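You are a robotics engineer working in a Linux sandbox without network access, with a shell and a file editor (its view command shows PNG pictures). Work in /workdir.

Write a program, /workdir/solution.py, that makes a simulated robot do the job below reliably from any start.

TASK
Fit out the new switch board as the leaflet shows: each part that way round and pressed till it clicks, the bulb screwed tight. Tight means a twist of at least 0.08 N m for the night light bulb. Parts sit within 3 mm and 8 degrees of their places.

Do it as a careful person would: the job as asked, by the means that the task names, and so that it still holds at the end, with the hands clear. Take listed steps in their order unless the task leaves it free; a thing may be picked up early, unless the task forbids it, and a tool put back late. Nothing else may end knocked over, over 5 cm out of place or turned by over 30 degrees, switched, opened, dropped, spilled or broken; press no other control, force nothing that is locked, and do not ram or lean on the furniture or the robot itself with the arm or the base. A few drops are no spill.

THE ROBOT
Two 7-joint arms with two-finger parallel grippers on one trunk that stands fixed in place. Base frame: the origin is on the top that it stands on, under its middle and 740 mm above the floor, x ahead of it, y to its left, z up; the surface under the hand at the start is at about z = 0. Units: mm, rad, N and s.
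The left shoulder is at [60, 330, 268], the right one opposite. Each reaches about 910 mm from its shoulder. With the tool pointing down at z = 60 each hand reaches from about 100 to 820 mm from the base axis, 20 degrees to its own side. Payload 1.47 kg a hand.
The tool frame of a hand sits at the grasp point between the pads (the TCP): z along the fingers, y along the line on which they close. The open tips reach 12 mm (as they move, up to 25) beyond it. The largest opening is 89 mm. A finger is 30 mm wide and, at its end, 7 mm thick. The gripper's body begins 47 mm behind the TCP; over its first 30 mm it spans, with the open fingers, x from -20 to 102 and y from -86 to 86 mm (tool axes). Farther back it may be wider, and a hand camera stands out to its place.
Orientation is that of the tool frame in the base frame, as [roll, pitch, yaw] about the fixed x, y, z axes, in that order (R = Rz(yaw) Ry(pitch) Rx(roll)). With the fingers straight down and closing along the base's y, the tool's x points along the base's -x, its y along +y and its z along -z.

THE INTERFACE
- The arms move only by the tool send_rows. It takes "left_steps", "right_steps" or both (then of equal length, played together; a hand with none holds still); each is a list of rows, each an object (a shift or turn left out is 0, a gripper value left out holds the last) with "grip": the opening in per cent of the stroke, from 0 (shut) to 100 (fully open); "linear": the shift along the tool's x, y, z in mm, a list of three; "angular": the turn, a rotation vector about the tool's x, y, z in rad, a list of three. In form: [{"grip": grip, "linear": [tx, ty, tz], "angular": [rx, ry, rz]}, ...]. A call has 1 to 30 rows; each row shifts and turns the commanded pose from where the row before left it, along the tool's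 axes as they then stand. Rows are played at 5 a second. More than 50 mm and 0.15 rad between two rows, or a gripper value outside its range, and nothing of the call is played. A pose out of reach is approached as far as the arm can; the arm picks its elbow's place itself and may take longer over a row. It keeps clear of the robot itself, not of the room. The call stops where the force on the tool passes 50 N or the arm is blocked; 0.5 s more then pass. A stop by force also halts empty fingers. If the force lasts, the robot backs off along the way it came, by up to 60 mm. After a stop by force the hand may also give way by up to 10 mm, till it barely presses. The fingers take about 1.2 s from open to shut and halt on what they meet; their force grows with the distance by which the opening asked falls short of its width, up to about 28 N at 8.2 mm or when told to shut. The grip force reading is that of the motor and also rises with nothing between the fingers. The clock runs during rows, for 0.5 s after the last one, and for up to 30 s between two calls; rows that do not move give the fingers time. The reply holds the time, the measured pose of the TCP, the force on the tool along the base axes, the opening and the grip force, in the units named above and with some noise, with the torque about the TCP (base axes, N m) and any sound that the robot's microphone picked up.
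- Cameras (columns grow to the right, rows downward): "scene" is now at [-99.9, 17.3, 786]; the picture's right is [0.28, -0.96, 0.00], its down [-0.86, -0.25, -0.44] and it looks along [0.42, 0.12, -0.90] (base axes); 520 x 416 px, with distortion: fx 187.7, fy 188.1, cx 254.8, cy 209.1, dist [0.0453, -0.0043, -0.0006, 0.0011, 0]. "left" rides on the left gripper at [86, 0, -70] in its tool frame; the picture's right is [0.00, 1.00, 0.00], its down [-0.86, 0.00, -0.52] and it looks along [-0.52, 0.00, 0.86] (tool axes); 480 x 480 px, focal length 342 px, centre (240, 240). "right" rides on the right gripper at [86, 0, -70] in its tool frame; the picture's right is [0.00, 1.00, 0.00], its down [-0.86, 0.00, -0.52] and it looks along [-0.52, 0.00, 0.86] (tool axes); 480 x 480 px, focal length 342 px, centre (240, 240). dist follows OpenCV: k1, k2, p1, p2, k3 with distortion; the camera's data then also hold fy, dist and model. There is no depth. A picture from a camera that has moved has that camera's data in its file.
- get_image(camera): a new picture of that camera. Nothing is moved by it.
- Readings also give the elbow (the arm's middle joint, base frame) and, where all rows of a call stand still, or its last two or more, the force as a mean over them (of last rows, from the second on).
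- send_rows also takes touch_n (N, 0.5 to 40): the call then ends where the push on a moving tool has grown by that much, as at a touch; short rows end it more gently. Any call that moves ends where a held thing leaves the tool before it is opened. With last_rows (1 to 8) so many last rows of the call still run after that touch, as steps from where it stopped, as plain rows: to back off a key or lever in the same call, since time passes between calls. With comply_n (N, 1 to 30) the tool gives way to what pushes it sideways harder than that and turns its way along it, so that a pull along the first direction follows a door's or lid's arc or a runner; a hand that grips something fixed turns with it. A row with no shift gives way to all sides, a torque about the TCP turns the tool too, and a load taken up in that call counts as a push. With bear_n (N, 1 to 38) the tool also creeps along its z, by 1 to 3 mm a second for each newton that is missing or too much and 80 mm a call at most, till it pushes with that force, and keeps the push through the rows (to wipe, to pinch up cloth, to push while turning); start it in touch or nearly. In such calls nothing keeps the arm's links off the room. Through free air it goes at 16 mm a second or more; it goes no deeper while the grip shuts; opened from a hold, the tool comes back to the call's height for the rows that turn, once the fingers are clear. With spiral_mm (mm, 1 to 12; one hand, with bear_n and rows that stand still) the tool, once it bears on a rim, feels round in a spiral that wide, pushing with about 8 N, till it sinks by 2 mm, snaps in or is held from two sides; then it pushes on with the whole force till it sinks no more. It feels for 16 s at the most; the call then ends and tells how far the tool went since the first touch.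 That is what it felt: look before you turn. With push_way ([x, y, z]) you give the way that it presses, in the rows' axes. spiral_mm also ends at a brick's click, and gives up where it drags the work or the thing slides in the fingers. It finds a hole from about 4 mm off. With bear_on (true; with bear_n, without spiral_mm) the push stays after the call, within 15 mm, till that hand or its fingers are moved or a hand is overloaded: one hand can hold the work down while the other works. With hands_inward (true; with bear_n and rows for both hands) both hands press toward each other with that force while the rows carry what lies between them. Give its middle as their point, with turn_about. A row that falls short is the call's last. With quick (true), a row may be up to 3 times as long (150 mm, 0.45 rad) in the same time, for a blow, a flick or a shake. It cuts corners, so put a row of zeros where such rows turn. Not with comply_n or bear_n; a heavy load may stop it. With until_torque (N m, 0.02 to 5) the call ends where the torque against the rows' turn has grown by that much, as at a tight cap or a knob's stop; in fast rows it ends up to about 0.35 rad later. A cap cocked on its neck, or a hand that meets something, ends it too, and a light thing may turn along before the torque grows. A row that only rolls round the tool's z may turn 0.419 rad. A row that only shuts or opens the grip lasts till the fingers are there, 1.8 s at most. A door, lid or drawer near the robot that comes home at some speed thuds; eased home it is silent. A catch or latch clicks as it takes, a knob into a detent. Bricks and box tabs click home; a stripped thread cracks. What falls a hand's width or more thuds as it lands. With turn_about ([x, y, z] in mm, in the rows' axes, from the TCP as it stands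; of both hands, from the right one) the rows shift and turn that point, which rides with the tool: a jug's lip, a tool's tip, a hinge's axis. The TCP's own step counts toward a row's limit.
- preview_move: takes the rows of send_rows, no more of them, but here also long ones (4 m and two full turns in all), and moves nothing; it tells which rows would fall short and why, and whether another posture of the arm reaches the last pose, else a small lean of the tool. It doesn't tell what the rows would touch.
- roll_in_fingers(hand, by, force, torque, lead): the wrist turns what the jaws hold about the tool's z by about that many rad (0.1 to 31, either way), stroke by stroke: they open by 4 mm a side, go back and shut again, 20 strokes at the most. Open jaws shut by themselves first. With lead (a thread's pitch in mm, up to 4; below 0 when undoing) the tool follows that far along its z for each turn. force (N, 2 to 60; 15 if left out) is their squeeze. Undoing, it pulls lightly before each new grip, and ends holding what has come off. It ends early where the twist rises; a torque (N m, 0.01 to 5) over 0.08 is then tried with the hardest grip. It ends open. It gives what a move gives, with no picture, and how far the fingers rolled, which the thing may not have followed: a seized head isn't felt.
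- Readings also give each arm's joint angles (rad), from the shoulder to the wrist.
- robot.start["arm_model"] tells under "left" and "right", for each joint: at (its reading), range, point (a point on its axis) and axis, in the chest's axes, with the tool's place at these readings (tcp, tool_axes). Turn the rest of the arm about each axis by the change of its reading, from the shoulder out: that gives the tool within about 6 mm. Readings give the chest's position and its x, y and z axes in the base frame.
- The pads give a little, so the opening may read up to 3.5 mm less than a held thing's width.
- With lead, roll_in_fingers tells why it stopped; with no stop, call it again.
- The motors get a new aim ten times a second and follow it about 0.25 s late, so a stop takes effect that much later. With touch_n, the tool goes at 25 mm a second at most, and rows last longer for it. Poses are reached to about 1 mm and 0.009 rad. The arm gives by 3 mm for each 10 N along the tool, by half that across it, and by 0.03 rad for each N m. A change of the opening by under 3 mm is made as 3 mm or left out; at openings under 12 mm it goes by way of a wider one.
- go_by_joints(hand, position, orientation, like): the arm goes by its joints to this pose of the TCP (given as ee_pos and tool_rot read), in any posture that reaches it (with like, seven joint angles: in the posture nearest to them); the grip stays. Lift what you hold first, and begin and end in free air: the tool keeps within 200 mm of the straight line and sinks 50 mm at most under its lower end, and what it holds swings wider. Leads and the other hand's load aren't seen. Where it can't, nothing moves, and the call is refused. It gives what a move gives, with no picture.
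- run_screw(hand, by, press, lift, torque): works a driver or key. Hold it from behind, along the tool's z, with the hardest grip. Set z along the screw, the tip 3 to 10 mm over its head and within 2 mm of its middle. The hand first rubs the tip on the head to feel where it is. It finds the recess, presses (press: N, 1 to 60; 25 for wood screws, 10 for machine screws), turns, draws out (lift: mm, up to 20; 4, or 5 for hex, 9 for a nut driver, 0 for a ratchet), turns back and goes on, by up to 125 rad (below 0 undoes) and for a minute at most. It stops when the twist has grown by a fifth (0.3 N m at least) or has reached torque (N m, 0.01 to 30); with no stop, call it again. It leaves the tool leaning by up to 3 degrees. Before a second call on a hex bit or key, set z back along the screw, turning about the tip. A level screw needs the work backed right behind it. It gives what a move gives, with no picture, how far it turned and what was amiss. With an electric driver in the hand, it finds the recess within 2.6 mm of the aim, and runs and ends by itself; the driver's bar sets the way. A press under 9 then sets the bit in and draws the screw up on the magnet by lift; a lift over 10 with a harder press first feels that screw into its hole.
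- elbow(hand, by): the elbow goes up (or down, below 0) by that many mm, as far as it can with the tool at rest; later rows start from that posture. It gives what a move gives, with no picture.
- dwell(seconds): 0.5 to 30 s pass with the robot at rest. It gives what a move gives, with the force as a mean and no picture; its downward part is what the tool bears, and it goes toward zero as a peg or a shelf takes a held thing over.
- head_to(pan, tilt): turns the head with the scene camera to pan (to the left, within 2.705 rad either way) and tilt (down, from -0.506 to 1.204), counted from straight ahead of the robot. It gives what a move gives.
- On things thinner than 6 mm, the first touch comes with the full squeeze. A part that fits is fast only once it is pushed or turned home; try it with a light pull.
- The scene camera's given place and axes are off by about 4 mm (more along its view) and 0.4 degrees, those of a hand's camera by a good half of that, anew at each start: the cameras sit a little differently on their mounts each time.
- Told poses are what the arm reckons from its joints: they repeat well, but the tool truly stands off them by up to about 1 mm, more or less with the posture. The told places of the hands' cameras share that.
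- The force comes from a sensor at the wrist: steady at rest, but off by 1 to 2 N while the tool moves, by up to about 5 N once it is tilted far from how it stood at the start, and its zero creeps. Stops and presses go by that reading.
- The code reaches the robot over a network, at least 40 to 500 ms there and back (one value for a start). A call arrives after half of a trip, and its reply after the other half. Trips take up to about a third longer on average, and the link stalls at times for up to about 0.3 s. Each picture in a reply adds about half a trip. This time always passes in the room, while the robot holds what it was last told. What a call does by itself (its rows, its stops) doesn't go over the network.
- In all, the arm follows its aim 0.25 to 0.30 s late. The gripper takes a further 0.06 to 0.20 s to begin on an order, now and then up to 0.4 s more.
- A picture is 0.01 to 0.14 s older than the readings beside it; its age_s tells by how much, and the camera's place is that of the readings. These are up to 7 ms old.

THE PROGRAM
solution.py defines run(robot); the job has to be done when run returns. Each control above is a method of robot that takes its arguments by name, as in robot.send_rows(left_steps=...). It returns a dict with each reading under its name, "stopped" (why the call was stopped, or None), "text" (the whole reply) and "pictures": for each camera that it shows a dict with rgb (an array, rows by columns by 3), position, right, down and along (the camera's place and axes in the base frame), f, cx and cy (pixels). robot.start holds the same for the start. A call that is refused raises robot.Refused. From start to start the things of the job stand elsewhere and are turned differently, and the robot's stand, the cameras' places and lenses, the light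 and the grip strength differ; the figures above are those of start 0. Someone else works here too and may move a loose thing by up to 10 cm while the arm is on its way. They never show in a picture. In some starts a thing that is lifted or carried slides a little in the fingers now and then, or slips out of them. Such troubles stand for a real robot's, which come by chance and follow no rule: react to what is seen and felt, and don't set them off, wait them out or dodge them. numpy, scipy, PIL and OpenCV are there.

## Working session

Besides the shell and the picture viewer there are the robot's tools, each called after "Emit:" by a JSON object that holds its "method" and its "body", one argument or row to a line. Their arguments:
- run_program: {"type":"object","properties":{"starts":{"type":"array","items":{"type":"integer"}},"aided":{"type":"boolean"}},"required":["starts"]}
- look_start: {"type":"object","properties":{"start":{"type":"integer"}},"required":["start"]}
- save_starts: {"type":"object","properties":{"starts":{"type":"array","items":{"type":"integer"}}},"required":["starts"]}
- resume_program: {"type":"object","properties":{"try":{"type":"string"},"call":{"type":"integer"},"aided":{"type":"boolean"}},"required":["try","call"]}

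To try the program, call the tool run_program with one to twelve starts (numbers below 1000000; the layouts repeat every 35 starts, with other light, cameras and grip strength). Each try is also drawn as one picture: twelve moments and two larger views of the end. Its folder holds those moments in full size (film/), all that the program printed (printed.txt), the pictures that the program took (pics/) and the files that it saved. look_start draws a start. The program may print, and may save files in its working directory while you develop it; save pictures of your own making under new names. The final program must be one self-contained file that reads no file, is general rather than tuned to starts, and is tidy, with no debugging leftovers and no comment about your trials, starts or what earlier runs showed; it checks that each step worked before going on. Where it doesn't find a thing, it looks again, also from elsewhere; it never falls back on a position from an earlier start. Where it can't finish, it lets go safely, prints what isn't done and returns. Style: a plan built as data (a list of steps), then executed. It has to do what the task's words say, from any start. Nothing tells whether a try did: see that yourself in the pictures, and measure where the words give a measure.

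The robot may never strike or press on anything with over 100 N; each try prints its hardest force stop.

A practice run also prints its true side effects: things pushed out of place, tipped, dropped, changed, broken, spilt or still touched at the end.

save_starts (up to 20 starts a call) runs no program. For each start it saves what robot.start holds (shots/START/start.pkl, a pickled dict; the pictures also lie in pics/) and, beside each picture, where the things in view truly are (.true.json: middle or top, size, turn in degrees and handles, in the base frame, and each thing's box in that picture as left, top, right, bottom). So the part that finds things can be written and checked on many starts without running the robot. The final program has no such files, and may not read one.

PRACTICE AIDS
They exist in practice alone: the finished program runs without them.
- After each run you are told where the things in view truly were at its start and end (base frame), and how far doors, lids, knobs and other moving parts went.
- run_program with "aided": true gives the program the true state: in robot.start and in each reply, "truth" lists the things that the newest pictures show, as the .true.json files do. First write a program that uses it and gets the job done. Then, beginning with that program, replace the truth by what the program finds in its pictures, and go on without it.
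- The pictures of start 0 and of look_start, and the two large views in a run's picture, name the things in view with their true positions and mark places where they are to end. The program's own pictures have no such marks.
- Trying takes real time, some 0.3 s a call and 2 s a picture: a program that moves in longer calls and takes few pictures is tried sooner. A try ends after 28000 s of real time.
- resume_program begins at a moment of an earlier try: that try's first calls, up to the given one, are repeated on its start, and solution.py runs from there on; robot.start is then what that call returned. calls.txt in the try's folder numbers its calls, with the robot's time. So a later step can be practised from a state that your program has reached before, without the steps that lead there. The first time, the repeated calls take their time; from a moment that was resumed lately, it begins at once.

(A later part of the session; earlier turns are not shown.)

```bash
cd /workdir && cat src/d_arm.py src/e_room.py src/f_hand.py
```

```text
# ---------------------------------------------------------------------------- arms

# The links of the right arm with all joints at zero, from its shoulder:
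# the joints before the link, the two ends of its axis, and its radius.
LINKS = (
    (0, (0, 0, -250), (0, 0, -70), 50), (1, (0, 0, 0), (0, 70, 0), 54),
    (2, (0, 75, 0), (0, 75, 105), 52), (2, (0, 40, 105), (0, 0, 105), 52),
    (3, (0, 0, 150), (0, 0, 200), 48), (3, (20, 0, 240), (52, 10, 293), 52),
    (4, (52, -30, 293), (52, -65, 293), 52), (4, (26, -65, 315), (-25, -65, 360), 50),
    (4, (-25, -10, 360), (-25, 0, 410), 50), (5, (-25, 0, 450), (-25, 0, 520), 46),
    (5, (-25, -45, 545), (-25, -60, 635), 42), (6, (-25, 0, 635), (-101, 0, 625), 44),
    (6, (-101, 0, 660), (-101, 0, 720), 44))
REACH = 915.0


class Arm:
    """The kinematics of one arm. Postures may come in batches."""

    def __init__(self, model, chest):
        undone, twists, self.points, self.axes = np.eye(4), [], [], []
        for point, axis, angle in zip(carry(chest, model["point"]), unit(model["axis"]), model["at"]):
            axis = chest[:3, :3] @ axis
            self.points.append(carry(undone, point))
            self.axes.append(undone[:3, :3] @ axis)
            undone = undone @ about(point, -axis * angle)
            twist = np.zeros((4, 4))
            twist[:3, :3] = np.cross(np.eye(3), self.axes[-1])
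            twist[:3, 3] = -twist[:3, :3] @ self.points[-1]
            twists.append(twist)
        self.points, self.axes, self.twists = np.array(self.points), np.array(self.axes), np.array(twists)
        self.home = undone @ chest @ axes(np.array(model["tool_axes"][1]), model["tool_axes"][2], model["tcp"])
        self.low, self.high = np.array(model["range"]).T
        self.shoulder = self.points[0]
        mirror = np.array([1, np.sign(self.axes[0, 2]), 1])
        balls = [(link, *self.shoulder + mirror * point, radius) for link, a, b, radius in LINKS
                 for point in np.linspace(a, b, 2 + int(math.dist(a, b) / 45))]
        self.link = np.array(balls)[:, 0].astype(int)
        self.link_balls = np.array(balls)[:, 1:]

    def frames(self, posture):
        """How each link has moved from where it is with all joints at zero."""
        angle = np.asarray(posture)[..., None, None]
        steps = np.eye(4) + np.sin(angle) * self.twists + (1 - np.cos(angle)) * (self.twists @ self.twists)
        frames = [np.broadcast_to(np.eye(4), steps[..., 0, :, :].shape)]
        for k in range(7):
            frames.append(frames[-1] @ steps[..., k, :, :])
        return np.stack(frames, -3)

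    def tool(self, posture):
        return self.frames(posture)[..., 7, :, :] @ self.home

    def balls(self, posture):
        frames = self.frames(posture)[..., self.link, :3, :]
        centres = (frames[..., :3] @ self.link_balls[:, :3, None])[..., 0] + frames[..., 3]
        return np.concatenate([centres, np.broadcast_to(self.link_balls[:, 3:], centres[..., :1].shape)], -1)

    def jacobian(self, postures):
        """The tool's poses and how they change with the joints, with lengths in units of 300 mm."""
        frames = self.frames(postures)
        tool = frames[:, 7] @ self.home
        axis = (frames[:, :7, :3, :3] @ self.axes[..., None])[..., 0]
        point = (frames[:, :7, :3, :3] @ self.points[..., None])[..., 0] + frames[:, :7, :3, 3]
        return tool, np.concatenate([np.cross(axis, tool[:, None, :3, 3] - point) / 300, axis], -1).swapaxes(1, 2)

    def solve(self, poses, seeds, rounds=25):
        """Postures near the seeds that reach the poses, and which of them truly do."""
        postures = np.array(seeds, float)
        for _ in range(rounds):
            tool, jacobian = self.jacobian(postures)
            miss = np.hstack([(poses[..., :3, 3] - tool[:, :3, 3]) / 300,
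                              rotation_vector(poses[..., :3, :3] @ tool[:, :3, :3].swapaxes(1, 2))])
            size = np.linalg.norm(miss, axis=1)
            if size.max() < 1e-4:
                break
            square = jacobian @ jacobian.swapaxes(1, 2) + (1e-4 + 0.05 * size ** 2)[:, None, None] * np.eye(6)
            step = (jacobian.swapaxes(1, 2) @ np.linalg.solve(square, miss[..., None]))[..., 0]
            postures = np.clip(postures + np.clip(step, -0.8, 0.8), self.low, self.high)
        return postures, size < 2e-3

    def strain(self, postures):
        """How awkward the postures are: near a limit or a singularity, or with the elbow low."""
        slack = np.minimum(postures - self.low, self.high - postures)
        deftness = np.linalg.svd(self.jacobian(postures)[1], compute_uv=False)[:, -1]
        frames = self.frames(postures)
        elbow, wrist = (frames[:, k, :3] @ np.append(self.points[k], 1) - self.shoulder for k in (3, 5))
        line = unit(wrist)
        out, up = (unit(v - line * np.sum(v * line, 1, keepdims=True)) for v in (elbow, Z))
        swivel = np.arccos(np.clip(np.sum(out * up, 1), -1, 1))
        return (4 * np.sum(np.maximum(1 - slack / 0.45, 0) ** 2, 1) + 6 * np.maximum(1 - deftness / 0.25, 0) ** 2
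                + 0.5 * swivel ** 2 + np.maximum(abs(postures[:, 2]) - 1.6, 0))

    def bearing(self, point):
        """The angle of the first joint that turns the arm toward a point."""
        return math.atan2(point[1] - self.shoulder[1], point[0] - self.shoulder[0]) * self.axes[0, 2]

    def postures(self, pose):
        """The distinct postures that reach a pose, with their strain, the easiest first."""
        bearing = self.bearing(carry(pose, (0, 0, -200)))
        seeds = [(bearing - 0.6 * swing, 0.2, swing, 1.6, roll, bend, spin)
                 for swing in (-1.2, -0.5, 0, 0.5, 1.2) for spin in (-1.9, 0, 1.9)
                 for roll, bend in ((0, 1.2), (1.6, 1.0), (-1.6, 1.0), (0, -0.7))]
        postures, reached = self.solve(pose, np.clip(seeds, self.low, self.high))
        postures = postures[reached & (np.minimum(postures - self.low, self.high - postures).min(1) > 0.08)]
        if not len(postures):
            return postures, np.zeros(0)
        strain, kept = self.strain(postures), []
        for k in np.argsort(strain):
            if all(abs(postures[k] - postures[j]).max() > 0.2 for j in kept):
                kept.append(k)
        return postures[kept], strain[kept]


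# ---------------------------------------------------------------------------- the room

def pole(radius, a, b):
    return np.vstack([ring(radius, z, x, y, 12) for x, y, z in (a, b)])


def fixture(name, solids, pose=UPRIGHT):
    return Thing(Kind(name, Shape([("any", points) for points in solids], pitch=300.0)), pose)


MAST = fixture("mast", [pole(53, (0, 0, 0), (0, 0, 82)), slab(224, 74, 78, 112, -20),
                        pole(22, (0, 0, 100), (-155, 0, 710))])
HEAD = fixture("head", [pole(22, (-155, 0, 710), (-155, 0, 880)), pole(80, (-120, 0, 740), (-120, 0, 900))])
FEET = [fixture("arm's foot", [pole(66, (60, y, 0), (60, y, 25)), slab(60, 70, 0, 70, -8, y)])
        for y in (330, -330)]
BENCH_LOW, BENCH_HIGH = np.array([(-650, -360), (650, 440)])    # the bench's top, in the board's frame
WALL = fixture("wall", [slab(4000, 200, 0, 1500, 0, BENCH_HIGH[1] + 100)])
FAR = 60.0          # clearances beyond this are all alike


def ball_gaps(balls, others):
    """For each ball, the gap to the nearest of the others."""
    a, b = balls[..., :3], others[..., :3]
    square = np.sum(a * a, -1)[..., None] + np.sum(b * b, -1)[..., None, :] - 2 * a @ b.swapaxes(-1, -2)
    return (np.sqrt(np.maximum(square, 0)) - others[..., None, :, 3]).min(-1) - balls[..., 3]


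def carry_balls(poses, balls):
    centres = balls[:, :3] @ poses[..., :3, :3].swapaxes(-1, -2) + poses[..., None, :3, 3]
    return np.concatenate([centres, np.broadcast_to(balls[:, 3:], centres[..., :1].shape)], -1)


class Room:
    """What is known of the bench and of the things on it."""

    def __init__(self):
        self.fixtures = [MAST, HEAD, *FEET]
        self.board = None
        self.things = []
        self.unknown = 300.0        # things not yet seen may be so high
        self.lost_at = None         # where a part that is sought was last known to be
        self.mirages = []           # where a part seemed to be, but was not

    def set_board(self, pose):
        """Put the board at a pose, with the parts that are set in it and the wall behind it."""
        if self.board is None:
            self.board = Thing(BOARD, pose)
            self.things.append(self.board)
        self.board.pose = pose
        self.fixtures = [MAST, HEAD, *FEET, Thing(WALL.kind, pose)]
        for thing in self.things:
            if thing.seat is not None:
                thing.pose = pose @ thing.seat

    def forget(self, thing):
        self.things = self.others(thing)

    def lose(self, thing):
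        self.forget(thing)
        self.lost_at = thing.middle * (1, 1, 0)

    def missing(self, but=()):
        """The kinds of which fewer are known than there are, if these things do not count."""
        known = [thing.kind for thing in self.others(*but)]
        return [kind for kind in (*PARTS, BLOCK) if known.count(kind) < kind.count]

    def credible(self, thing):
        """Whether a thing matches well enough, for the place where it was seen, to be worth a closer look."""
        expected = self.lost_at is not None and math.dist(thing.middle, self.lost_at) < 120
        mirages = sum(math.dist(thing.middle[:2], place[:2]) < 30 for place in self.mirages)
        return thing.match > 0.5 - 0.15 * expected + 0.15 * min(mirages, 2)

    def others(self, *things):
        return [thing for thing in self.things if thing not in things]

    def loose(self, kinds=PARTS):
        return [thing for thing in self.things if thing.kind in kinds and thing.seat is None]

    def spots(self):
        """Places spread over the bench."""
        grid = np.mgrid[BENCH_LOW[0]:BENCH_HIGH[0]:40, BENCH_LOW[1]:BENCH_HIGH[1]:40, 15:16]
        return carry(self.board.pose, grid.reshape(3, -1).T)

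    def space(self, points, but=()):
        """How far the points are from the nearest thing."""
        return np.min([thing.kind.shape.distance(carry(inverse(thing.pose), points))
                       for thing in self.fixtures + self.others(*but)], 0)

    def inset(self, points):
        """How far the points lie within the bench's rim."""
        if self.board is None:
            return 520 - np.linalg.norm(points[..., :2] - (330, 0), axis=-1)
        local = carry(inverse(self.board.pose), points)[..., :2]
        return np.minimum(local - BENCH_LOW, BENCH_HIGH - local).min(-1)

    def gaps(self, balls, but=()):
        """For each ball, the gap to the bench or to the nearest thing on it."""
        flat = balls.reshape(-1, 4)
        gaps = np.minimum(flat[:, 2] - flat[:, 3], FAR)
        for thing in self.fixtures + self.others(*but):
            shape, local = thing.kind.shape, carry(inverse(thing.pose), flat[:, :3])
            near = np.flatnonzero((abs(local - shape.middle) - shape.half).max(1) - flat[:, 3] < gaps)
            if len(near):
                gaps[near] = np.minimum(gaps[near], shape.distance(local[near]) - flat[near, 3])
        return gaps.reshape(balls.shape[:-1])

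    def judge_colours(self, view, last_bench_colour=None):
        """Sort the view's colours against that of the bare bench, which is returned."""
        view.free &= ~view.cover([MAST, *FEET], 2)
        bare = view.free & (self.inset(view.ground_map(0)) > 0) & ~view.cover(self.things + view.screens, 3)
        if bare.sum() < 5000 and last_bench_colour is not None:
            colour = last_bench_colour
        else:
            colour = np.median(view.log[bare if bare.sum() > 1000 else view.free], 0)
        view.sort_colours(bare, colour)
        return colour


# ---------------------------------------------------------------------------- moving a hand

TOUCH = 6.0                                             # a push that ends a move through free air
ROW_SHIFT, ROW_TURN, MOST_ROWS = 30.0, 0.12, 30
JOINT_SWEEP = np.array([22, 22, 14, 16, 9, 10, 4])      # checks for room along a rad of each joint


def rows_between(start, goal, step=ROW_SHIFT):
    """Rows that take the tool straight from one pose to another."""
    way = inverse(start) @ goal
    spin = rotation_vector(way)
    count = math.ceil(max(np.linalg.norm(way[:3, 3]) / step, np.linalg.norm(spin) / ROW_TURN))
    count = min(max(count, 1), MOST_ROWS - 3)
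    return [{"linear": (way[:3, 3] @ turn(spin * k / count)[:3, :3] / count).tolist(),
             "angular": (spin / count).tolist()} for k in range(count)]


class Link:
    """The robot's controls and its latest readings."""

    def __init__(self, robot):
        self.robot = robot
        self.reading = robot.start
        self.clicks = 0

    def call(self, control, **arguments):
        try:
            reply = getattr(self.robot, control)(**arguments)
        except self.robot.Refused as refusal:
            raise Trouble(f"{control} was refused: {refusal}") from None
        if "left_ee_pos" in reply:
            self.reading = reply
        self.clicks += any(sound in str(reply.get("heard")) for sound in ("snap", "click"))
        return reply

    def picture(self, camera):
        return self.call("get_image", camera=camera)["pictures"][camera]


class Hand:
    def __init__(self, link, room, side):
        self.link, self.room, self.side = link, room, side
        start = link.robot.start
        chest = axes(np.array(start["chest axes"][1]), start["chest axes"][2], start["chest position"])
        self.arm = Arm(start["arm_model"][side], chest)
        self.other = None
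        self.parking = self.posture     # where it waits while the other hand works
        self.mounts = []            # measurements of how the camera sits off its told place
        self.bench_colour = None    # as this camera shows it
        self.load = None            # the thing in the fingers
        self.hold = None            # its pose in the tool's frame
        self.aim = self.pose        # the pose that the tool was last told to take

    def read(self, name):
        return np.array(self.link.reading[f"{self.side}_{name}"], float)

    @property
    def pose(self):
        T = shift(*self.read("ee_pos"))
        T[:3, :3] = Rotation.from_euler("xyz", self.read("tool_rot")).as_matrix()
        return T

    @property
    def posture(self):
        return self.read("joint angles")

    @property
    def opening(self):
        return float(np.clip(self.read("width"), 0, STROKE))

    def balls(self, posture=None):
        posture = self.posture if posture is None else posture
        return np.vstack([self.arm.balls(posture), carry_balls(self.arm.tool(posture), hand_balls(self.opening))])

    def clearance(self, postures, opening, other_posture):
        """For each posture, the least gap between the arm, with its load, and anything else."""
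        own = hand_balls(opening)
        if self.load:
            corners = carry(self.hold, self.load.kind.shape.edge[::6])
            own = np.vstack([own, np.column_stack([corners, np.zeros(len(corners))])])
        hand, arm = carry_balls(self.arm.tool(postures), own), self.arm.balls(postures)
        moving = np.concatenate([hand, arm[:, self.arm.link > 1]], 1)
        stout = hand[:, own[:, 3] > 4]
        return np.minimum.reduce([
            self.room.gaps(moving, [self.load]).min(1),
            (hand[..., 2] - hand[..., 3]).min(1) - self.room.unknown,
            ball_gaps(moving[:, moving[0, :, 3] > 4], self.other.balls(other_posture)[None]).min(1) - 15,
            ball_gaps(stout, arm[:, self.arm.link < 4]).min(1) - 10,
            ball_gaps(hand[:, own[:, 2] > -120], arm[:, (self.arm.link == 4) | (self.arm.link == 5)]).min(1)])

    def act(self, control, **arguments):
        reply = self.link.call(control, **arguments)
        if self.load:
            self.load.pose = self.pose @ self.hold
        return reply

    def send(self, rows, **options):
        return self.act("send_rows", **{f"{self.side}_steps": rows}, **options)

    def glide(self, goal, step=ROW_SHIFT, **options):
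        """Move the tool straight toward a pose; tells whether it got there."""
        reply = self.send(rows_between(self.aim, goal, step), **options)
        distance, angle = gap(self.pose, goal)
        arrived = not reply["stopped"] and distance < 3 and angle < 0.03
        self.aim = goal if arrived else self.pose
        return arrived

    def bear(self, force, rows=6, **options):
        """Push straight down with this force for so many rows."""
        self.send([{}] * rows, bear_n=force, push_way=(-Z @ self.pose[:3, :3]).tolist(), **options)
        self.aim = self.pose

    def rise(self, height, **options):
        return self.glide(shift(z=height) @ self.aim, **options)

    def set_opening(self, opening):
        if abs(opening - self.opening) > 1:
            self.send([{"grip": float(np.clip(100 * opening / STROKE, 0, 100))}])

    def passable(self, start, goal, margin, ceiling):
        """Whether the joints may turn evenly from one posture to the other; margin(postures) is the room needed."""
        postures = np.linspace(start, goal, 3 + int(abs(goal - start) @ JOINT_SWEEP))
        places = self.arm.tool(postures)[:, :3, 3]
        line = np.linspace(places[0], places[-1], len(places))
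        if self.load and self.room.inset(places).min() < min(40, self.room.inset(self.pose[:3, 3]) - 20):
            return False
        return (np.linalg.norm(places - line, axis=1).max() < 170
                and line[:, 2].min() - 40 < places[:, 2].min() and places[:, 2].max() < ceiling
                and (self.clearance(postures, self.opening, self.other.posture) > margin(postures)).all())

    def shortened(self, stops, margin, ceiling=math.inf):
        """As few of the stops as lead from the first to the last; None if they do not."""
        way, at = [], 0
        while at < len(stops) - 1:
            at = next((k for k in range(len(stops) - 1, at, -1)
                       if self.passable(stops[at], stops[k], margin, ceiling)), None)
            if at is None:
                return None
            way.append(stops[at])
        return way

    def plain_route(self, goal, margin):
        """Postures that lead to the goal, up and over, with the tool as low as may be; or None."""
        line = np.linspace(self.posture, goal, 7)
        natural = self.arm.tool(line)
        straight = np.linspace(natural[0, :3, 3], natural[-1, :3, 3], len(line))
        outward = unit((natural[:, :3, 3] - self.arm.shoulder) * (1, 1, 0))
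        tracks = (straight, natural[:, :3, 3], *(self.arm.shoulder + radius * outward for radius in (400, 260)))
        for rise, places in itertools.product((0, 35, 80, 150, 250), tracks):
            wanted = natural.copy()
            wanted[:, :2, 3], wanted[:, 2, 3] = places[:, :2], straight[:, 2] + rise
            raised = shift(z=rise) @ natural[[0, -1]]
            stops = self.arm.solve(np.array([raised[0], *wanted, raised[1]]), line[[0, *range(7), -1]], 10)[0]
            way = self.shortened([line[0], *stops, goal], margin, wanted[:, 2, 3].max() + 60)
            if way:
                return way
        return None

    def winding_route(self, goal, margin):
        """Postures that lead to the goal, found by growing a random tree of ways from either end; or None."""
        def extend(tree, aim):
            way = min(tree, key=lambda way: abs(way[-1] - aim) @ JOINT_SWEEP)
            stop = way[-1] + (aim - way[-1]) * min(1, 12 / (abs(aim - way[-1]) @ JOINT_SWEEP + 1e-9))
            if not self.passable(way[-1], stop, margin, math.inf):
                return None
            tree.append(way + [stop])
            return tree[-1]

        chance, trees = np.random.default_rng(), ([[self.posture]], [[goal]])
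        for side in (0, 1) * 400:
            between = self.posture + chance.random() * (goal - self.posture)
            aim = np.clip(chance.normal(between, 0.6), self.arm.low + 0.1, self.arm.high - 0.1)
            other = way = extend(trees[side], aim)
            while other:
                other = extend(trees[1 - side], way[-1])
                if other and np.allclose(other[-1], way[-1]):
                    return self.shortened((way + other[-2::-1])[::1 - 2 * side], margin)
        return None

    def route(self, goal):
        """Postures that lead to the goal with as much room as can be had; near its ends, less will do."""
        def margin(wanted, postures):
            progress = abs(postures[:, None] - ends) @ JOINT_SWEEP
            return np.minimum(wanted, (at_ends + wanted * progress / 10).min(1))

        ends = np.array([self.posture, goal])
        at_ends = self.clearance(ends, self.opening, self.other.posture) - 3
        for search, wanted in ((self.plain_route, 22), (self.plain_route, 10), (self.winding_route, 10),
                               (self.winding_route, 3)):
            way = search(goal, functools.partial(margin, wanted))
            if way:
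                return way
        raise Trouble(f"there is no clear way for the {self.side} arm")

    def turn_joints(self, goal):
        """Turn the joints evenly to a posture; tells whether the robot would do it."""
        pose = self.arm.tool(goal)
        try:
            reply = self.act("go_by_joints", hand=self.side, position=pose[:3, 3].tolist(), like=goal.tolist(),
                             orientation=Rotation.from_matrix(pose[:3, :3]).as_euler("xyz").tolist())
        except Trouble:
            return False
        self.aim = self.pose if reply["stopped"] else pose
        if reply["stopped"]:
            raise Trouble(f"the {self.side} arm was stopped: {reply['stopped']}")
        return True

    def hop(self, goal):
        """Go to a posture, in stages if the robot will not do it in one."""
        for _ in range(12):
            start = self.posture
            if self.turn_joints(goal) or gap(self.pose, self.arm.tool(goal)) @ np.array([1, 100]) < 4:
                return
            if not any(self.turn_joints(start + share * (goal - start)) for share in (0.5, 0.7, 0.3, 0.15)):
                share = min(1, 0.3 / abs(goal - start).max())
                self.glide(self.arm.tool(start + share * (goal - start)))
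        raise Trouble(f"the {self.side} arm finds no way")

    def travel(self, goal):
        if abs(goal - self.posture).max() > 0.02:
            for posture in self.route(goal):
                self.hop(posture)

    def choose_parking(self):
        """Find the folded posture, within a free swing, that is farthest from where the other arm will work."""
        bearings = np.arange(-2.4, 2.5, 0.15)
        now = abs(bearings - self.arm.bearing(self.pose[:3, 3])).argmin()
        work = np.linspace(self.other.arm.shoulder, self.room.board.middle, 6)[:, :2]
        options = []
        for lean, bend in ((-0.7, 2.2), (-0.35, 1.9)):
            postures = np.array([(bearing, lean, 0, bend, 0, np.pi - lean - bend, 0) for bearing in bearings])
            balls = np.array([self.balls(posture)[np.count_nonzero(self.arm.link < 3):] for posture in postures])
            gaps = self.room.gaps(balls).min(1)
            swing = np.array([gaps[min(k, now):max(k, now) + 1].min() for k in range(len(gaps))])
            cost = crowding(self.clearance(postures, STROKE, self.other.posture), 40) + 50 * (swing < min(gaps[now], 20))
            cost -= np.linalg.norm(balls[:, :, None, :2] - work, axis=-1).min((1, 2)) / 50
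            options += zip(cost + 0.3 * abs(bearings - bearings[now]), postures)
        self.parking = cheapest(options)[1]

    def reach(self, poses, opening=STROKE, coming_from=None):
        """The cost and the best posture for the first pose, from which the tool can glide to the others."""
        if any(np.linalg.norm(pose[:3, 3] - self.arm.shoulder) > REACH for pose in poses):
            return math.inf, None
        first, cost = self.arm.postures(poses[0])
        if not len(first):
            return math.inf, None
        first, cost = first[:10], cost[:10]
        cost = cost + 0.12 * abs(first - (self.posture if coming_from is None else coming_from)).sum(1)
        cost += crowding(self.clearance(first, opening, self.other.parking) - 8, 25)
        for pose in poses[1:]:
            postures, reached = self.arm.solve(pose, first)
            links = self.arm.balls(postures)[:, self.arm.link > 1]
            cost += np.where(reached, self.arm.strain(postures), math.inf) / (len(poses) - 1)
            cost += crowding(self.room.gaps(links).min(1) - 8, 40)
        return cost.min(), first[cost.argmin()]

    def awkwardness(self, places):
        """How badly the places suit this arm for being far from it or close to it."""
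        distance = np.linalg.norm((np.asarray(places) - self.arm.shoulder)[..., :2], axis=-1)
        return (np.maximum(distance - 550, 0) / 130) ** 2 + (np.maximum(260 - distance, 0) / 80) ** 2

    def look(self):
        """A new picture from this hand's camera."""
        return self.view_of(self.link.picture(self.side))

    def measure_mount(self, picture):
        """See from the open fingers how the camera truly sits on the hand."""
        view, outline = View(picture, CAMERA), finger_outline(self.opening)
        shifts = np.vstack([disc(9, 1) + Z * z for z in range(-9, 10)])
        seen = refine([view], outline, scan([view], outline, [UPRIGHT], shifts, 1)[0][1], [3] * 3 + [0.004] * 3)
        mount = inverse(seen @ CAMERA) @ CAMERA
        self.mounts.append([*mount[:3, 3], *rotation_vector(mount)])

    def view_of(self, picture):
        if len(self.mounts) < 7 and self.opening > STROKE - 1:
            self.measure_mount(picture)
        view = View(picture, self.pose @ CAMERA @ nudge(np.median(self.mounts or [np.zeros(6)], 0)))
        view.screens = [Thing(fingers(self.opening), self.pose)]
        view.block_out(np.vstack([self.arm.balls(self.posture)[self.arm.link < 5], self.other.balls()]))
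        self.bench_colour = self.room.judge_colours(view, self.bench_colour)
        return view


def crowding(clearance, ample):
    """The cost of a clearance: none when it is ample, without bounds when there is none."""
    return np.where(clearance > 0, 4 * np.maximum(1 - clearance / ample, 0) ** 2, math.inf)
```

```bash
cd /workdir && cat src/g_grips.py src/h_seeing.py
```

```text
# ---------------------------------------------------------------------------- grips

STEEPEST_LEAN = math.radians(66)
HOVER = 62.0                    # how high the hand stops over its aim
PLAYS = (7.0, 4.0, 2.2)         # how far each open finger may stand off a part


@dataclass
class Grips:
    """The ways to grip a kind of part: the tool's poses in the part's frame."""
    poses: np.ndarray
    widths: np.ndarray
    costs: np.ndarray


@functools.lru_cache(None)
def grips_of(kind):
    width, length, low, high = kind.body
    size, found = np.array([width, length, high - low]), []
    ways = [(heading(bearing), Z) for bearing in np.radians(np.arange(0, 360, 30 if kind.is_round else 90))]
    for across, up in ways + [(Z, X), (-Z, X)]:
        beside, centre = np.cross(up, across), Z * (low + high) / 2
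        span, breadth, height = abs(np.array([across, beside, up])) @ size
        if kind.is_round:
            span, breadth, height = width, 6.0, 6.0 if across[2] else height
        if across[2]:
            span, centre = 2 * kind.shape.half[2], kind.shape.middle
        if span > STROKE - 10:
            continue
        face = centre + along(-beside * breadth / 2, beside * breadth / 2, 2)[0][:, None]
        face = (face + along(-up * height / 2, up * height / 2, 1.5)[0]).reshape(-1, 3)
        long = breadth > STROKE
        leans = (-15, 0, 15) if long else np.arange(-180, 180, 15 if kind.is_round or across[2] else 7.5)
        asides = (0, -20, 20, -45, 45, -75, 75) if long else (0, -4, 4, -8, 8)
        for lean, aside, depth in itertools.product(np.radians(leans), asides, (-9, -7, -5, -2, 1, 4, 8)):
            tips = axes(across, -up * math.cos(lean) - beside * math.sin(lean), centre) @ shift(aside, 0, depth)
            local = carry(inverse(tips), face)
            covered = (abs(local[:, 0]) < PAD_WIDTH / 2 - 1) & (local[:, 2] < -1)
            share = covered.mean() * max(1, breadth * height / 700)
            if share > (0.55 + 0.4 * abs(across[2]) if kind.is_round else 0.14):
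                off_centre = abs((face[covered].mean(0) - centre) @ beside)
                cost = 3 * (1 - min(share, 0.8)) + 0.05 * off_centre + 0.02 * abs(aside) + 3 * abs(across[2])
                found.append((tips @ shift(z=-tip_reach(span)), span, cost))
    poses, widths, costs = map(np.array, zip(*found))
    return Grips(poses, widths.round(), costs - costs.min())


def grip_costs(room, thing, pose, among=True):
    """For each grip of a thing at a pose: what it costs for want of room, and how far the fingers may open."""
    grips = grips_of(thing.kind)
    tools = pose @ grips.poses
    lean = np.arccos(np.clip(-tools[:, 2, 2], -1, 1))
    costs, openings = np.full(len(tools), math.inf), grips.widths.copy()
    for width, play in itertools.product(np.unique(grips.widths), PLAYS):
        which = np.flatnonzero(among & (lean < STEEPEST_LEAN) & (grips.widths == width) & (costs > 3 / play))
        wide = hand_balls(width + 2 * play)
        tips = wide[wide[:, 2] > wide[:, 2].max() - 1]
        balls = np.vstack([wide, tips + (0, 0, tip_reach(width) - tip_reach(width + 2 * play), 0)])
        doubt = 1.2 + 0.035 * np.minimum(np.linalg.norm(balls[:, [0, 2]] - (0, 20), axis=1), 150)
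        gaps = room.gaps(carry_balls(tools[which], balls), [thing])
        cost = crowding((gaps / doubt).min(1) - 1, 2.5) + 3 / play
        better = cost < costs[which]
        costs[which[better]], openings[which[better]] = cost[better], width + 2 * play
    return costs + lean + 0.5 * lean ** 2, openings


@dataclass
class End:
    """One end of a move: the thing's pose, the fingers' opening, and the posture that hovers over it."""
    pose: np.ndarray
    opening: float
    hover: np.ndarray


@dataclass
class Move:
    cost: float
    hand: Hand
    grip: np.ndarray
    width: float
    source: End
    target: End


def plan_move(room, hands, thing, goals):
    """The best way to carry a thing to one of the goals in one grip, if there is any; the first hand is preferred."""
    grips, options, best = grips_of(thing.kind), [], None
    at_source, openings = grip_costs(room, thing, thing.pose)
    at_source += grips.costs
    among = at_source < min(np.sort(at_source)[min(4000 // len(goals), len(at_source) - 1)], 100)
    for goal in goals:
        at_goal, goal_openings = grip_costs(room, thing, goal, among)
        costs = at_source + at_goal
        while np.isfinite(costs.min()):
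            k = costs.argmin()
            options.append((costs[k], k, goal, goal_openings[k]))
            costs[np.sum(grips.poses[:, :3, :3] * grips.poses[k, :3, :3], (1, 2)) > 2.94] = math.inf
    for cost, k, goal, goal_opening in sorted(options, key=lambda option: option[0])[:40]:
        here, there = thing.pose @ grips.poses[k], goal @ grips.poses[k]
        for hand, reluctance in zip(hands, (0.0, 1.5)):
            if best and cost + reluctance + 1.0 > best.cost:
                continue
            first_cost, first = hand.reach([shift(z=HOVER) @ here, here])
            if np.isfinite(first_cost):
                second_cost, second = hand.reach([shift(z=HOVER) @ there, there], goal_opening, first)
                total = cost + reluctance + first_cost + second_cost
                if total < (best.cost if best else math.inf):
                    best = Move(total, hand, grips.poses[k], grips.widths[k],
                                End(thing.pose, openings[k], first), End(goal, goal_opening, second))
    return best


# ---------------------------------------------------------------------------- recognising things

@dataclass
class Guess:
    score: float
    thing: Thing


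def weigh(views, kind, pose, others):
    """The guess that a thing of this kind is at this pose, with the evidence of the views."""
    thing = Thing(kind, pose)
    ratings = [rate(view, kind.shape, pose, others) for view in views]
    zooms = np.array([view.zoom(thing.middle) * rating.shown for view, rating in zip(views, ratings)])
    thing.zoom, thing.match = zooms.max(), zooms @ [rating.match for rating in ratings] / (zooms.sum() + 1e-6)
    return Guess(sum(rating.score for rating in ratings), thing)


def best_first(guesses):
    return sorted(guesses, key=lambda guess: -guess.score)


def find_board(views, room):
    """The best guess at the board, which is sought round the largest beige patches."""
    places = []
    for view in views:
        ground = view.ground_map(BOARD_TOP)
        labels, count = ndimage.label(grown(grown(view.colour("beige") > 0.3, 2), -2) & (room.inset(ground) > 0))
        for label in 1 + np.argsort(-np.bincount(labels.ravel(), minlength=count + 1)[1:])[:3]:
            place = ground[labels == label].mean(0)
            if (labels == label).sum() > 2000 * view.zoom(place) ** 2:
                places += [place] * all(math.dist(place, other) > 50 for other in places)
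    poses = [lying(BOARD, UPRIGHT, place, yaw) for place in places for yaw in np.radians(np.arange(0, 360, 10))]
    guesses = []
    for _, pose in scan(views, BOARD.shape, poses, disc(90, 12), 12)[:4]:
        for way_round in (UPRIGHT, turn(Z * np.pi)):
            near = [pose @ way_round @ turn(Z * yaw) for yaw in (-0.06, 0, 0.06)]
            fitted = refine(views, BOARD.shape, scan(views, BOARD.shape, near, disc(12, 3), 3)[0][1], FLAT)
            guesses.append(weigh(views, BOARD, fitted, ()))
    return best_first(guesses)[0].thing if guesses else None


def find_leaflet(views, room):
    """The best guess at the leaflet, which stands behind the board."""
    poses = [room.board.pose @ shift(0, 260) @ turn(Z * yaw) for yaw in np.radians(np.arange(-32, 33, 4))]
    shifts = np.array([room.board.pose[:3, :2] @ (x, y) for x in range(-420, 421, 12) for y in range(-108, 109, 12)])
    guesses = []
    for _, pose in scan(views, LEAFLET.shape, poses, shifts, 12, room.things)[:4]:
        near = [pose @ turn(Z * yaw) for yaw in (-0.035, 0, 0.035)]
        pose = scan(views, LEAFLET.shape, near, disc(18, 3), 3, room.things)[0][1]
        guesses.append(weigh(views, LEAFLET, refine(views, LEAFLET.shape, pose, FLAT, room.things), room.things))
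    return best_first(guesses)[0].thing


def strange_pixels(view, room):
    """The pixels that show something not yet known on the bench, the board or the block."""
    board, blocks = [room.board], room.loose([BLOCK])
    tinted = (abs(view.redness) > 0.13) | (abs(view.yellowness) > 0.16)
    on_bench = tinted | (view.contrast > 1.7 * view.faint) | (view.shade > 0.3) | (view.shade < -0.8)
    on_bench &= (room.inset(view.ground_map(0)) > 0) & ~view.cover(board + blocks, 3)
    beige = (view.yellowness > 0.11) & (view.redness < view.yellowness)
    fittings = view.cover(board, 3, ["white", "black"]) | (view.cover(board, 3, ["spot"]) & (view.shade < 0) & ~tinted)
    on_board = view.cover(board, -1) & ~beige & ~fittings
    on_block = view.cover(blocks, -2) & (view.colour("brown") < -0.5)
    strange = (on_bench | on_board | on_block) & view.free
    known = view.cover(room.others(*board, *blocks) + view.screens, 4) | view.cover(room.loose([LEAFLET]), 9)
    return ndimage.binary_fill_holes(grown(grown(strange & ~known, 2), -2)) & ~known


def floors_at(view, pixel, room):
    """The heights at which a thing that shows at this pixel may rest."""
    heights = {BOARD: (POCKET_FLOOR, BOARD_TOP, 36), BLOCK: (12, 24)}
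    return [0.0] + [height for thing in room.things if thing.kind in heights for height in heights[thing.kind]
                    if thing.hides(view.ground(pixel[None], height + 15) * (1, 1, 0), thing.middle + 1e5 * Z)[0]]


def usual_rests(kind):
    return kind.rests


def all_rests(kind):
    return kind.rests + kind.odd_rests


def leaning_rests(_kind):
    return LEANING


def recognise(views, pixel, room, kinds, rests):
    """Guesses, the best first, at which of the kinds shows at a pixel of the last view, lying as rests(kind) allows."""
    view, others, rough = views[-1], room.things, []
    for kind in kinds:
        shape = kind.shape
        near = view.index(pixel + disc(max(10, shape.radius / 4), 2)[:, :2] * view.zoom(view.ground(pixel, 15)))
        if view.colours[[shape.colour[0], SIDE_OF[shape.colour[0]]]][:, near].max(0).mean() < -0.7:
            continue
        step = max(3.0, shape.radius / 13)
        shifts = np.vstack([disc(0.75 * shape.radius, step) + view.ground(pixel, floor) - view.ground(pixel, 0)
                            for floor in floors_at(view, pixel, room)])
        for rest in rests(kind):
            place = view.ground(pixel, carry(lying(kind, rest, (0, 0), 0), shape.middle)[2])
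            repeats = 1 if abs(rest[2, 2]) < 0.99 else kind.repeats or 100
            poses = [lying(kind, rest, place, yaw)
                     for yaw in np.arange(0, 2 * np.pi / repeats, min(0.21, 2 * step / shape.radius))]
            rough += [(score, kind, pose) for score, pose in distinct(scan(views, shape, poses, shifts, step, others))[:4]]
    guesses = []
    for _, kind, pose in sorted(rough, key=lambda entry: -entry[0])[:12]:
        pose = refine(views, kind.shape, pose, FLAT, others)
        guesses.append(weigh(views, kind, pose, others))
        if len(views) > 1:
            guesses.append(weigh(views, kind, refine(views, kind.shape, pose, TUMBLED, others), others))
            guesses[-1].score -= 0.12 * abs(guesses[-1].score)
    return best_first(guess for guess in guesses if room.space(guess.thing.middle[None])[0] > 3)


def distinct(ranked):
    """Those of the ranked (score, pose) that are turned well away from every better one."""
    kept = []
    for score, pose in ranked:
        if all(gap(pose, other)[1] > 0.5 for _, other in kept):
            kept.append((score, pose))
    return kept


def alike(a, b):
    """Whether two things are of a kind and turned much the same way."""
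    if a.kind is not b.kind or not a.kind.repeats:
        return a.kind is b.kind and a.pose[:3, 2] @ b.pose[:3, 2] > 0.9
    return any(gap(a.pose, pose)[1] < 0.4 for pose in twins(b.kind, b.pose))


def twins(kind, pose):
    """The poses at which a thing looks as it does at the given one."""
    count = kind.repeats or 12
    return [pose @ turn(Z * 2 * np.pi * k / count) for k in range(count)]


def refit(view, thing, room, reach, spread=FLAT):
    """The thing as this view shows it, sought within so many mm of where it was."""
    shape, others = thing.kind.shape, room.others(thing)
    step = max(reach / 6, 1.0)
    pose = scan([view], shape, [thing.pose], disc(reach, step), step, others)[0][1]
    pose = refine([view], shape, pose, spread, others)
    return pose, rate(view, shape, pose, others)


def review(view, room, but=()):
    """Check the known things against a view: place them better, or forget those that are gone or were a guess."""
    pose, rating = refit(view, room.board, room, 2, (2, 2, 0, 0, 0, 0.005))
    if rating.shown > 0.3 and rating.edges > 0.6:
        room.set_board(pose)
    for thing in room.loose((*PARTS, BLOCK)):
        if thing not in but and view.shows(carry(thing.pose, thing.kind.shape.corners)).any():
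            pose, rating = refit(view, thing, room, 4)
            zoom = view.zoom(thing.middle) * rating.shown
            if rating.shown > 0.4 and zoom > 0.5 and rating.match < 0.25 or thing.zoom < min(zoom, 0.5):
                room.forget(thing)
            elif zoom > thing.zoom:
                thing.pose, thing.zoom, thing.match = pose, zoom, rating.match
                if not room.credible(thing):
                    room.forget(thing)


def notice(view, room):
    """Seek the missing things among what the view shows and is not yet known."""
    first_survey = room.unknown > 0
    zoom = view.focal[0] / np.linalg.norm(view.ground_map(15) - view.eye, axis=-1)
    untried = zoom > 0.5
    for _ in range(20):
        if not room.missing():
            break
        depth = cv2.distanceTransform(strange_pixels(view, room).astype(np.uint8), cv2.DIST_L2, 3) * untried / zoom
        row, column = np.unravel_index(depth.argmax(), depth.shape)
        if depth[row, column] < 7:
            break
        untried &= np.hypot(*(np.indices(depth.shape).T - (row, column)).T) > 18 * zoom[row, column]
        kinds, rests = ((*PARTS, BLOCK), usual_rests) if first_survey else (room.missing(), all_rests)
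        for guess in recognise([view], np.array([column, row]), room, kinds, rests)[:1]:
            if room.credible(guess.thing) and guess.thing.zoom > 0.25 * view.zoom(guess.thing.middle):
                room.things.append(guess.thing)


def identify(views, thing, room):
    """Guesses, the best first, at what the close views show where a thing seemed to be."""
    pixel, shape = views[-1].pixels(thing.middle), thing.kind.shape
    guesses = [weigh(views, thing.kind, refine(views, shape, thing.pose, FLAT, room.things), room.things)]
    searches = [([thing.kind], all_rests), ([thing.kind] * (len(views) > 1), leaning_rests),
                ([kind for kind in room.missing(room.loose()) if kind not in (thing.kind, BLOCK)], all_rests)]
    for kinds, rests in searches:
        guesses = best_first(guesses + recognise(views, pixel, room, kinds, rests))
        if guesses[0].thing.match > 0.6:
            break
    return guesses
```

```bash
cd /workdir && cat src/i_scout.py
```

```text
# ---------------------------------------------------------------------------- looking round

CLOSE_LOOK, BOARD_LOOK, WIDE_LOOK = 185.0, 330.0, 440.0     # distances of the camera
SLANTS = {0.43: 0.0, 0.15: 0.5, 0.75: 1.0}                  # angles of the line of sight, and what they cost


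def viewpoint(target, distance, azimuth, slant):
    """The pose of the tool from which its camera has the target a little above the picture's middle."""
    sight = heading(azimuth) * math.sin(slant) - Z * math.cos(slant)
    return axes(heading(azimuth), sight, target - distance * sight) @ turn(-0.11 * X) @ inverse(CAMERA)


class Scout:
    """Moves the cameras about and keeps the picture of the room up to date."""

    def __init__(self, robot):
        self.link, self.room = Link(robot), Room()
        left, right = (Hand(self.link, self.room, side) for side in ("left", "right"))
        left.other, right.other = right, left
        self.hand = left            # the hand at work
        self.close_views = []       # the latest close looks at a part
        self.bad_places = []        # where an attempt has failed

    @property
    def hands(self):
        return self.hand, self.hand.other

    def use(self, hand):
        """Make room for a hand by parking the other."""
        hand.other.travel(hand.other.parking)
        self.hand = hand
        return hand

    def best_viewpoint(self, hand, target, distance, shunned):
        """The cost of a look at the target and the posture for it, away from the shunned places of the eye."""
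        options, best = [], (math.inf, None)
        for azimuth, (slant, cost) in itertools.product(np.radians(np.arange(0, 360, 45)), SLANTS.items()):
            tool = viewpoint(target, distance, azimuth, slant)
            eye = carry(tool, CAMERA[:3, 3])
            sight = np.linspace(target, eye, 12)[2:-2]
            cost += sum(8 * max(1 - math.dist(unit(eye - target), unit(other - target)) / 0.7, 0) for other in shunned)
            cost += 8 * (self.room.space(sight, self.room.loose()).min() < 8)
            options.append((cost, tool, np.column_stack([sight, np.full(len(sight), 25)])))
        for cost, tool, sight in sorted(options, key=lambda option: option[0]):
            if cost + 0.5 < best[0]:
                effort, posture = hand.reach([tool])
                if np.isfinite(effort):
                    arms = np.vstack([hand.arm.balls(posture)[hand.arm.link < 5], hand.other.balls(hand.other.parking)])
                    cost += effort + 8 * (ball_gaps(sight, arms).min() < 0)
                    best = cheapest([best, (cost, posture)])
        return best

    def look_at(self, target, distance, shunned=(), hands=None):
        """Take a picture of a place with the hand that is best suited."""
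        best = (math.inf, None, None)
        for farther, hand in itertools.product((1.0, 1.4), hands or self.hands):
            cost = 5 * (farther - 1) + 3 * (hand is not self.hand) + hand.awkwardness(self.room.board.middle)
            if cost + 0.5 < best[0]:
                effort, posture = self.best_viewpoint(hand, target, distance * farther, shunned)
                best = cheapest([best, (cost + effort, hand, posture)])
        if best[1] is None:
            raise Trouble("no camera can be brought over the place")
        hand = self.use(best[1])
        hand.travel(best[2])
        hand.set_opening(STROKE)
        return hand.look()

    def scene_view(self):
        picture = self.link.picture("scene")
        view = View(picture, told_camera(picture))
        view.block_out(np.vstack([hand.balls() for hand in self.hands]))
        self.room.judge_colours(view)
        return view

    def glimpse_board(self):
        """Find roughly where the board is, turning the head and the hands if need be; gives the hands' views."""
        room = self.room
        views = [self.scene_view()] + [hand.look() for hand in self.hands]
        for hand in self.hands:
            hand.rise(max(room.unknown + 70 - hand.pose[2, 3], 0))
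        for swing in (0, 0.7, -1.4, 0.7):
            if swing:
                self.turn_cameras(swing)
                views = [self.scene_view()]
            views += [hand.look() for hand in self.hands]
            board = find_board(views, room)
            if board and board.match > 0.25:
                room.set_board(board.pose)
                return views[-2:]
        raise Trouble("the board is not in sight")

    def turn_cameras(self, angle):
        for hand in self.hands:
            hand.glide(about(carry(hand.aim, 40 * X), Z * angle) @ hand.aim, touch_n=TOUCH)
        if "head pan, tilt" in self.link.reading:
            pan, tilt = self.link.reading["head pan, tilt"]
            self.link.call("head_to", pan=float(np.clip(pan + angle, -2.7, 2.7)), tilt=tilt)

    def get_bearings(self):
        """Find the board and the leaflet, keeping the hands above anything that may stand on the bench."""
        room = self.room
        views, board = self.glimpse_board(), room.board
        for hand in self.hands:
            hand.choose_parking()
        self.use(min(self.hands, key=lambda hand: hand.awkwardness(board.middle)
                     + math.dist(hand.arm.shoulder, board.middle) / 500))
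        view = self.look_at(carry(board.pose, (0, 40, 20)), WIDE_LOOK + 30)
        board = find_board([view], room)
        if board is None or board.match < 0.5:
            raise Trouble("the board is not where it seemed to be")
        room.set_board(board.pose)
        views = [view, *views, self.scene_view()]
        leaflet = find_leaflet(views, room)
        if leaflet.match < 0.15:
            raise Trouble("the leaflet is not in sight")
        leaflet.pose = refine(views[:-1], LEAFLET.shape, leaflet.pose, FLAT, room.things)
        room.things.append(leaflet)
        room.unknown = 80.0
        notice(view, room)

    def sweep(self, around, enough):
        """Look over the bench, from a place outward, until enough has been found."""
        room = self.room
        spots = room.spots()
        spots = spots[room.space(spots, room.others(*room.loose([LEAFLET]))) > 10]
        wanted = np.exp(-np.sum((spots - around) ** 2, 1) / 380 ** 2)
        nearness = np.exp(-np.sum((spots[:, None] - spots) ** 2, -1) / 130 ** 2)
        eyes = []
        for _ in range(10):
            if enough():
                return
            k = (nearness @ wanted * wanted ** 0.2).argmax()
            wanted *= 1 - 0.8 * nearness[k]
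            try:
                view = self.look_at(spots[k], WIDE_LOOK, [eye for eye in eyes if math.dist(eye, spots[k]) < 520])
            except Trouble:
                continue
            review(view, room)
            notice(view, room)
            eyes.append(view.eye)
            seen = [view.shows(spots + offset, room.loose([LEAFLET])) for offset in (25 * X, -25 * X, 25 * Y, -25 * Y)]
            wanted[np.all(seen, 0) & (np.linalg.norm(spots - view.eye, axis=1) < 620)] *= 0.03

    def survey(self):
        """Find where the parts lie."""
        room = self.room
        self.sweep(room.board.middle, lambda: not room.missing([thing for thing in room.loose() if thing.zoom < 0.4]))
        room.unknown = 0.0

    def inspect(self, thing):
        """Look closely at what seems to be this thing, from more sides while it is in doubt; gives what it is."""
        room, hands = self.room, self.hands
        views = self.close_views = []
        from_behind = [thing.middle + 100 * Z - 30 * thing.pose[:3, 2]] * int(thing.pose[2, 2] < 0.7)
        try:
            while len(views) < 4:
                distance = max(CLOSE_LOOK, 2.3 * thing.kind.shape.radius)
                views.append(self.look_at(thing.middle, distance, [view.eye for view in views] or from_behind, hands))
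                hands = [self.hand]
                review(views[-1], room, [thing])
                room.forget(thing)
                if strange_pixels(views[-1], room)[views[-1].cover([thing])].mean() < 0.1 and thing.zoom > 0.5 \
                        and refit(views[-1], thing, room, 6)[1].match < 0.3:
                    room.lose(thing)
                    notice(views[-1], room)
                    return None
                best, *others = identify(views, thing, room)
                thing = best.thing
                room.things.append(thing)
                rival = next((guess.score for guess in others if not alike(guess.thing, thing)), 0)
                plain = lies_flat(thing) and not self.troubled(thing.middle)
                sure = thing.match > 0.7 - 0.05 * len(views) and best.score > 1.08 * rival
                if sure and (plain or len(views) > 1) or thing.match < 0.2 + 0.07 * len(views):
                    break
        except Trouble:
            if not views:
                thing.match = 0.0
        if thing.match < 0.45:
            room.forget(thing)
            room.mirages.append(thing.middle)
            return None
        notice(views[-1], room)
        return thing

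    def troubled(self, place):
        """How many attempts have failed near a place."""
        return sum(math.dist(place[:2], other[:2]) < 60 for other in self.bad_places)

    def find(self, kind):
        """A loose part of this kind, seen from close by."""
        room = self.room
        for _ in range(6):
            if not room.loose([kind]):
                self.sweep(room.board.middle if room.lost_at is None else room.lost_at, lambda: room.loose([kind]))
            if room.loose([kind]):
                thing = max(room.loose([kind]), key=lambda thing: thing.match - self.troubled(thing.middle))
            else:
                thing = min(room.loose(), key=lambda thing: thing.zoom * thing.match, default=None)
            thing = thing and self.inspect(thing)
            if thing and thing.kind is kind:
                room.lost_at = None
                return thing
        raise Trouble(f"the {kind.name} is nowhere to be seen")
```

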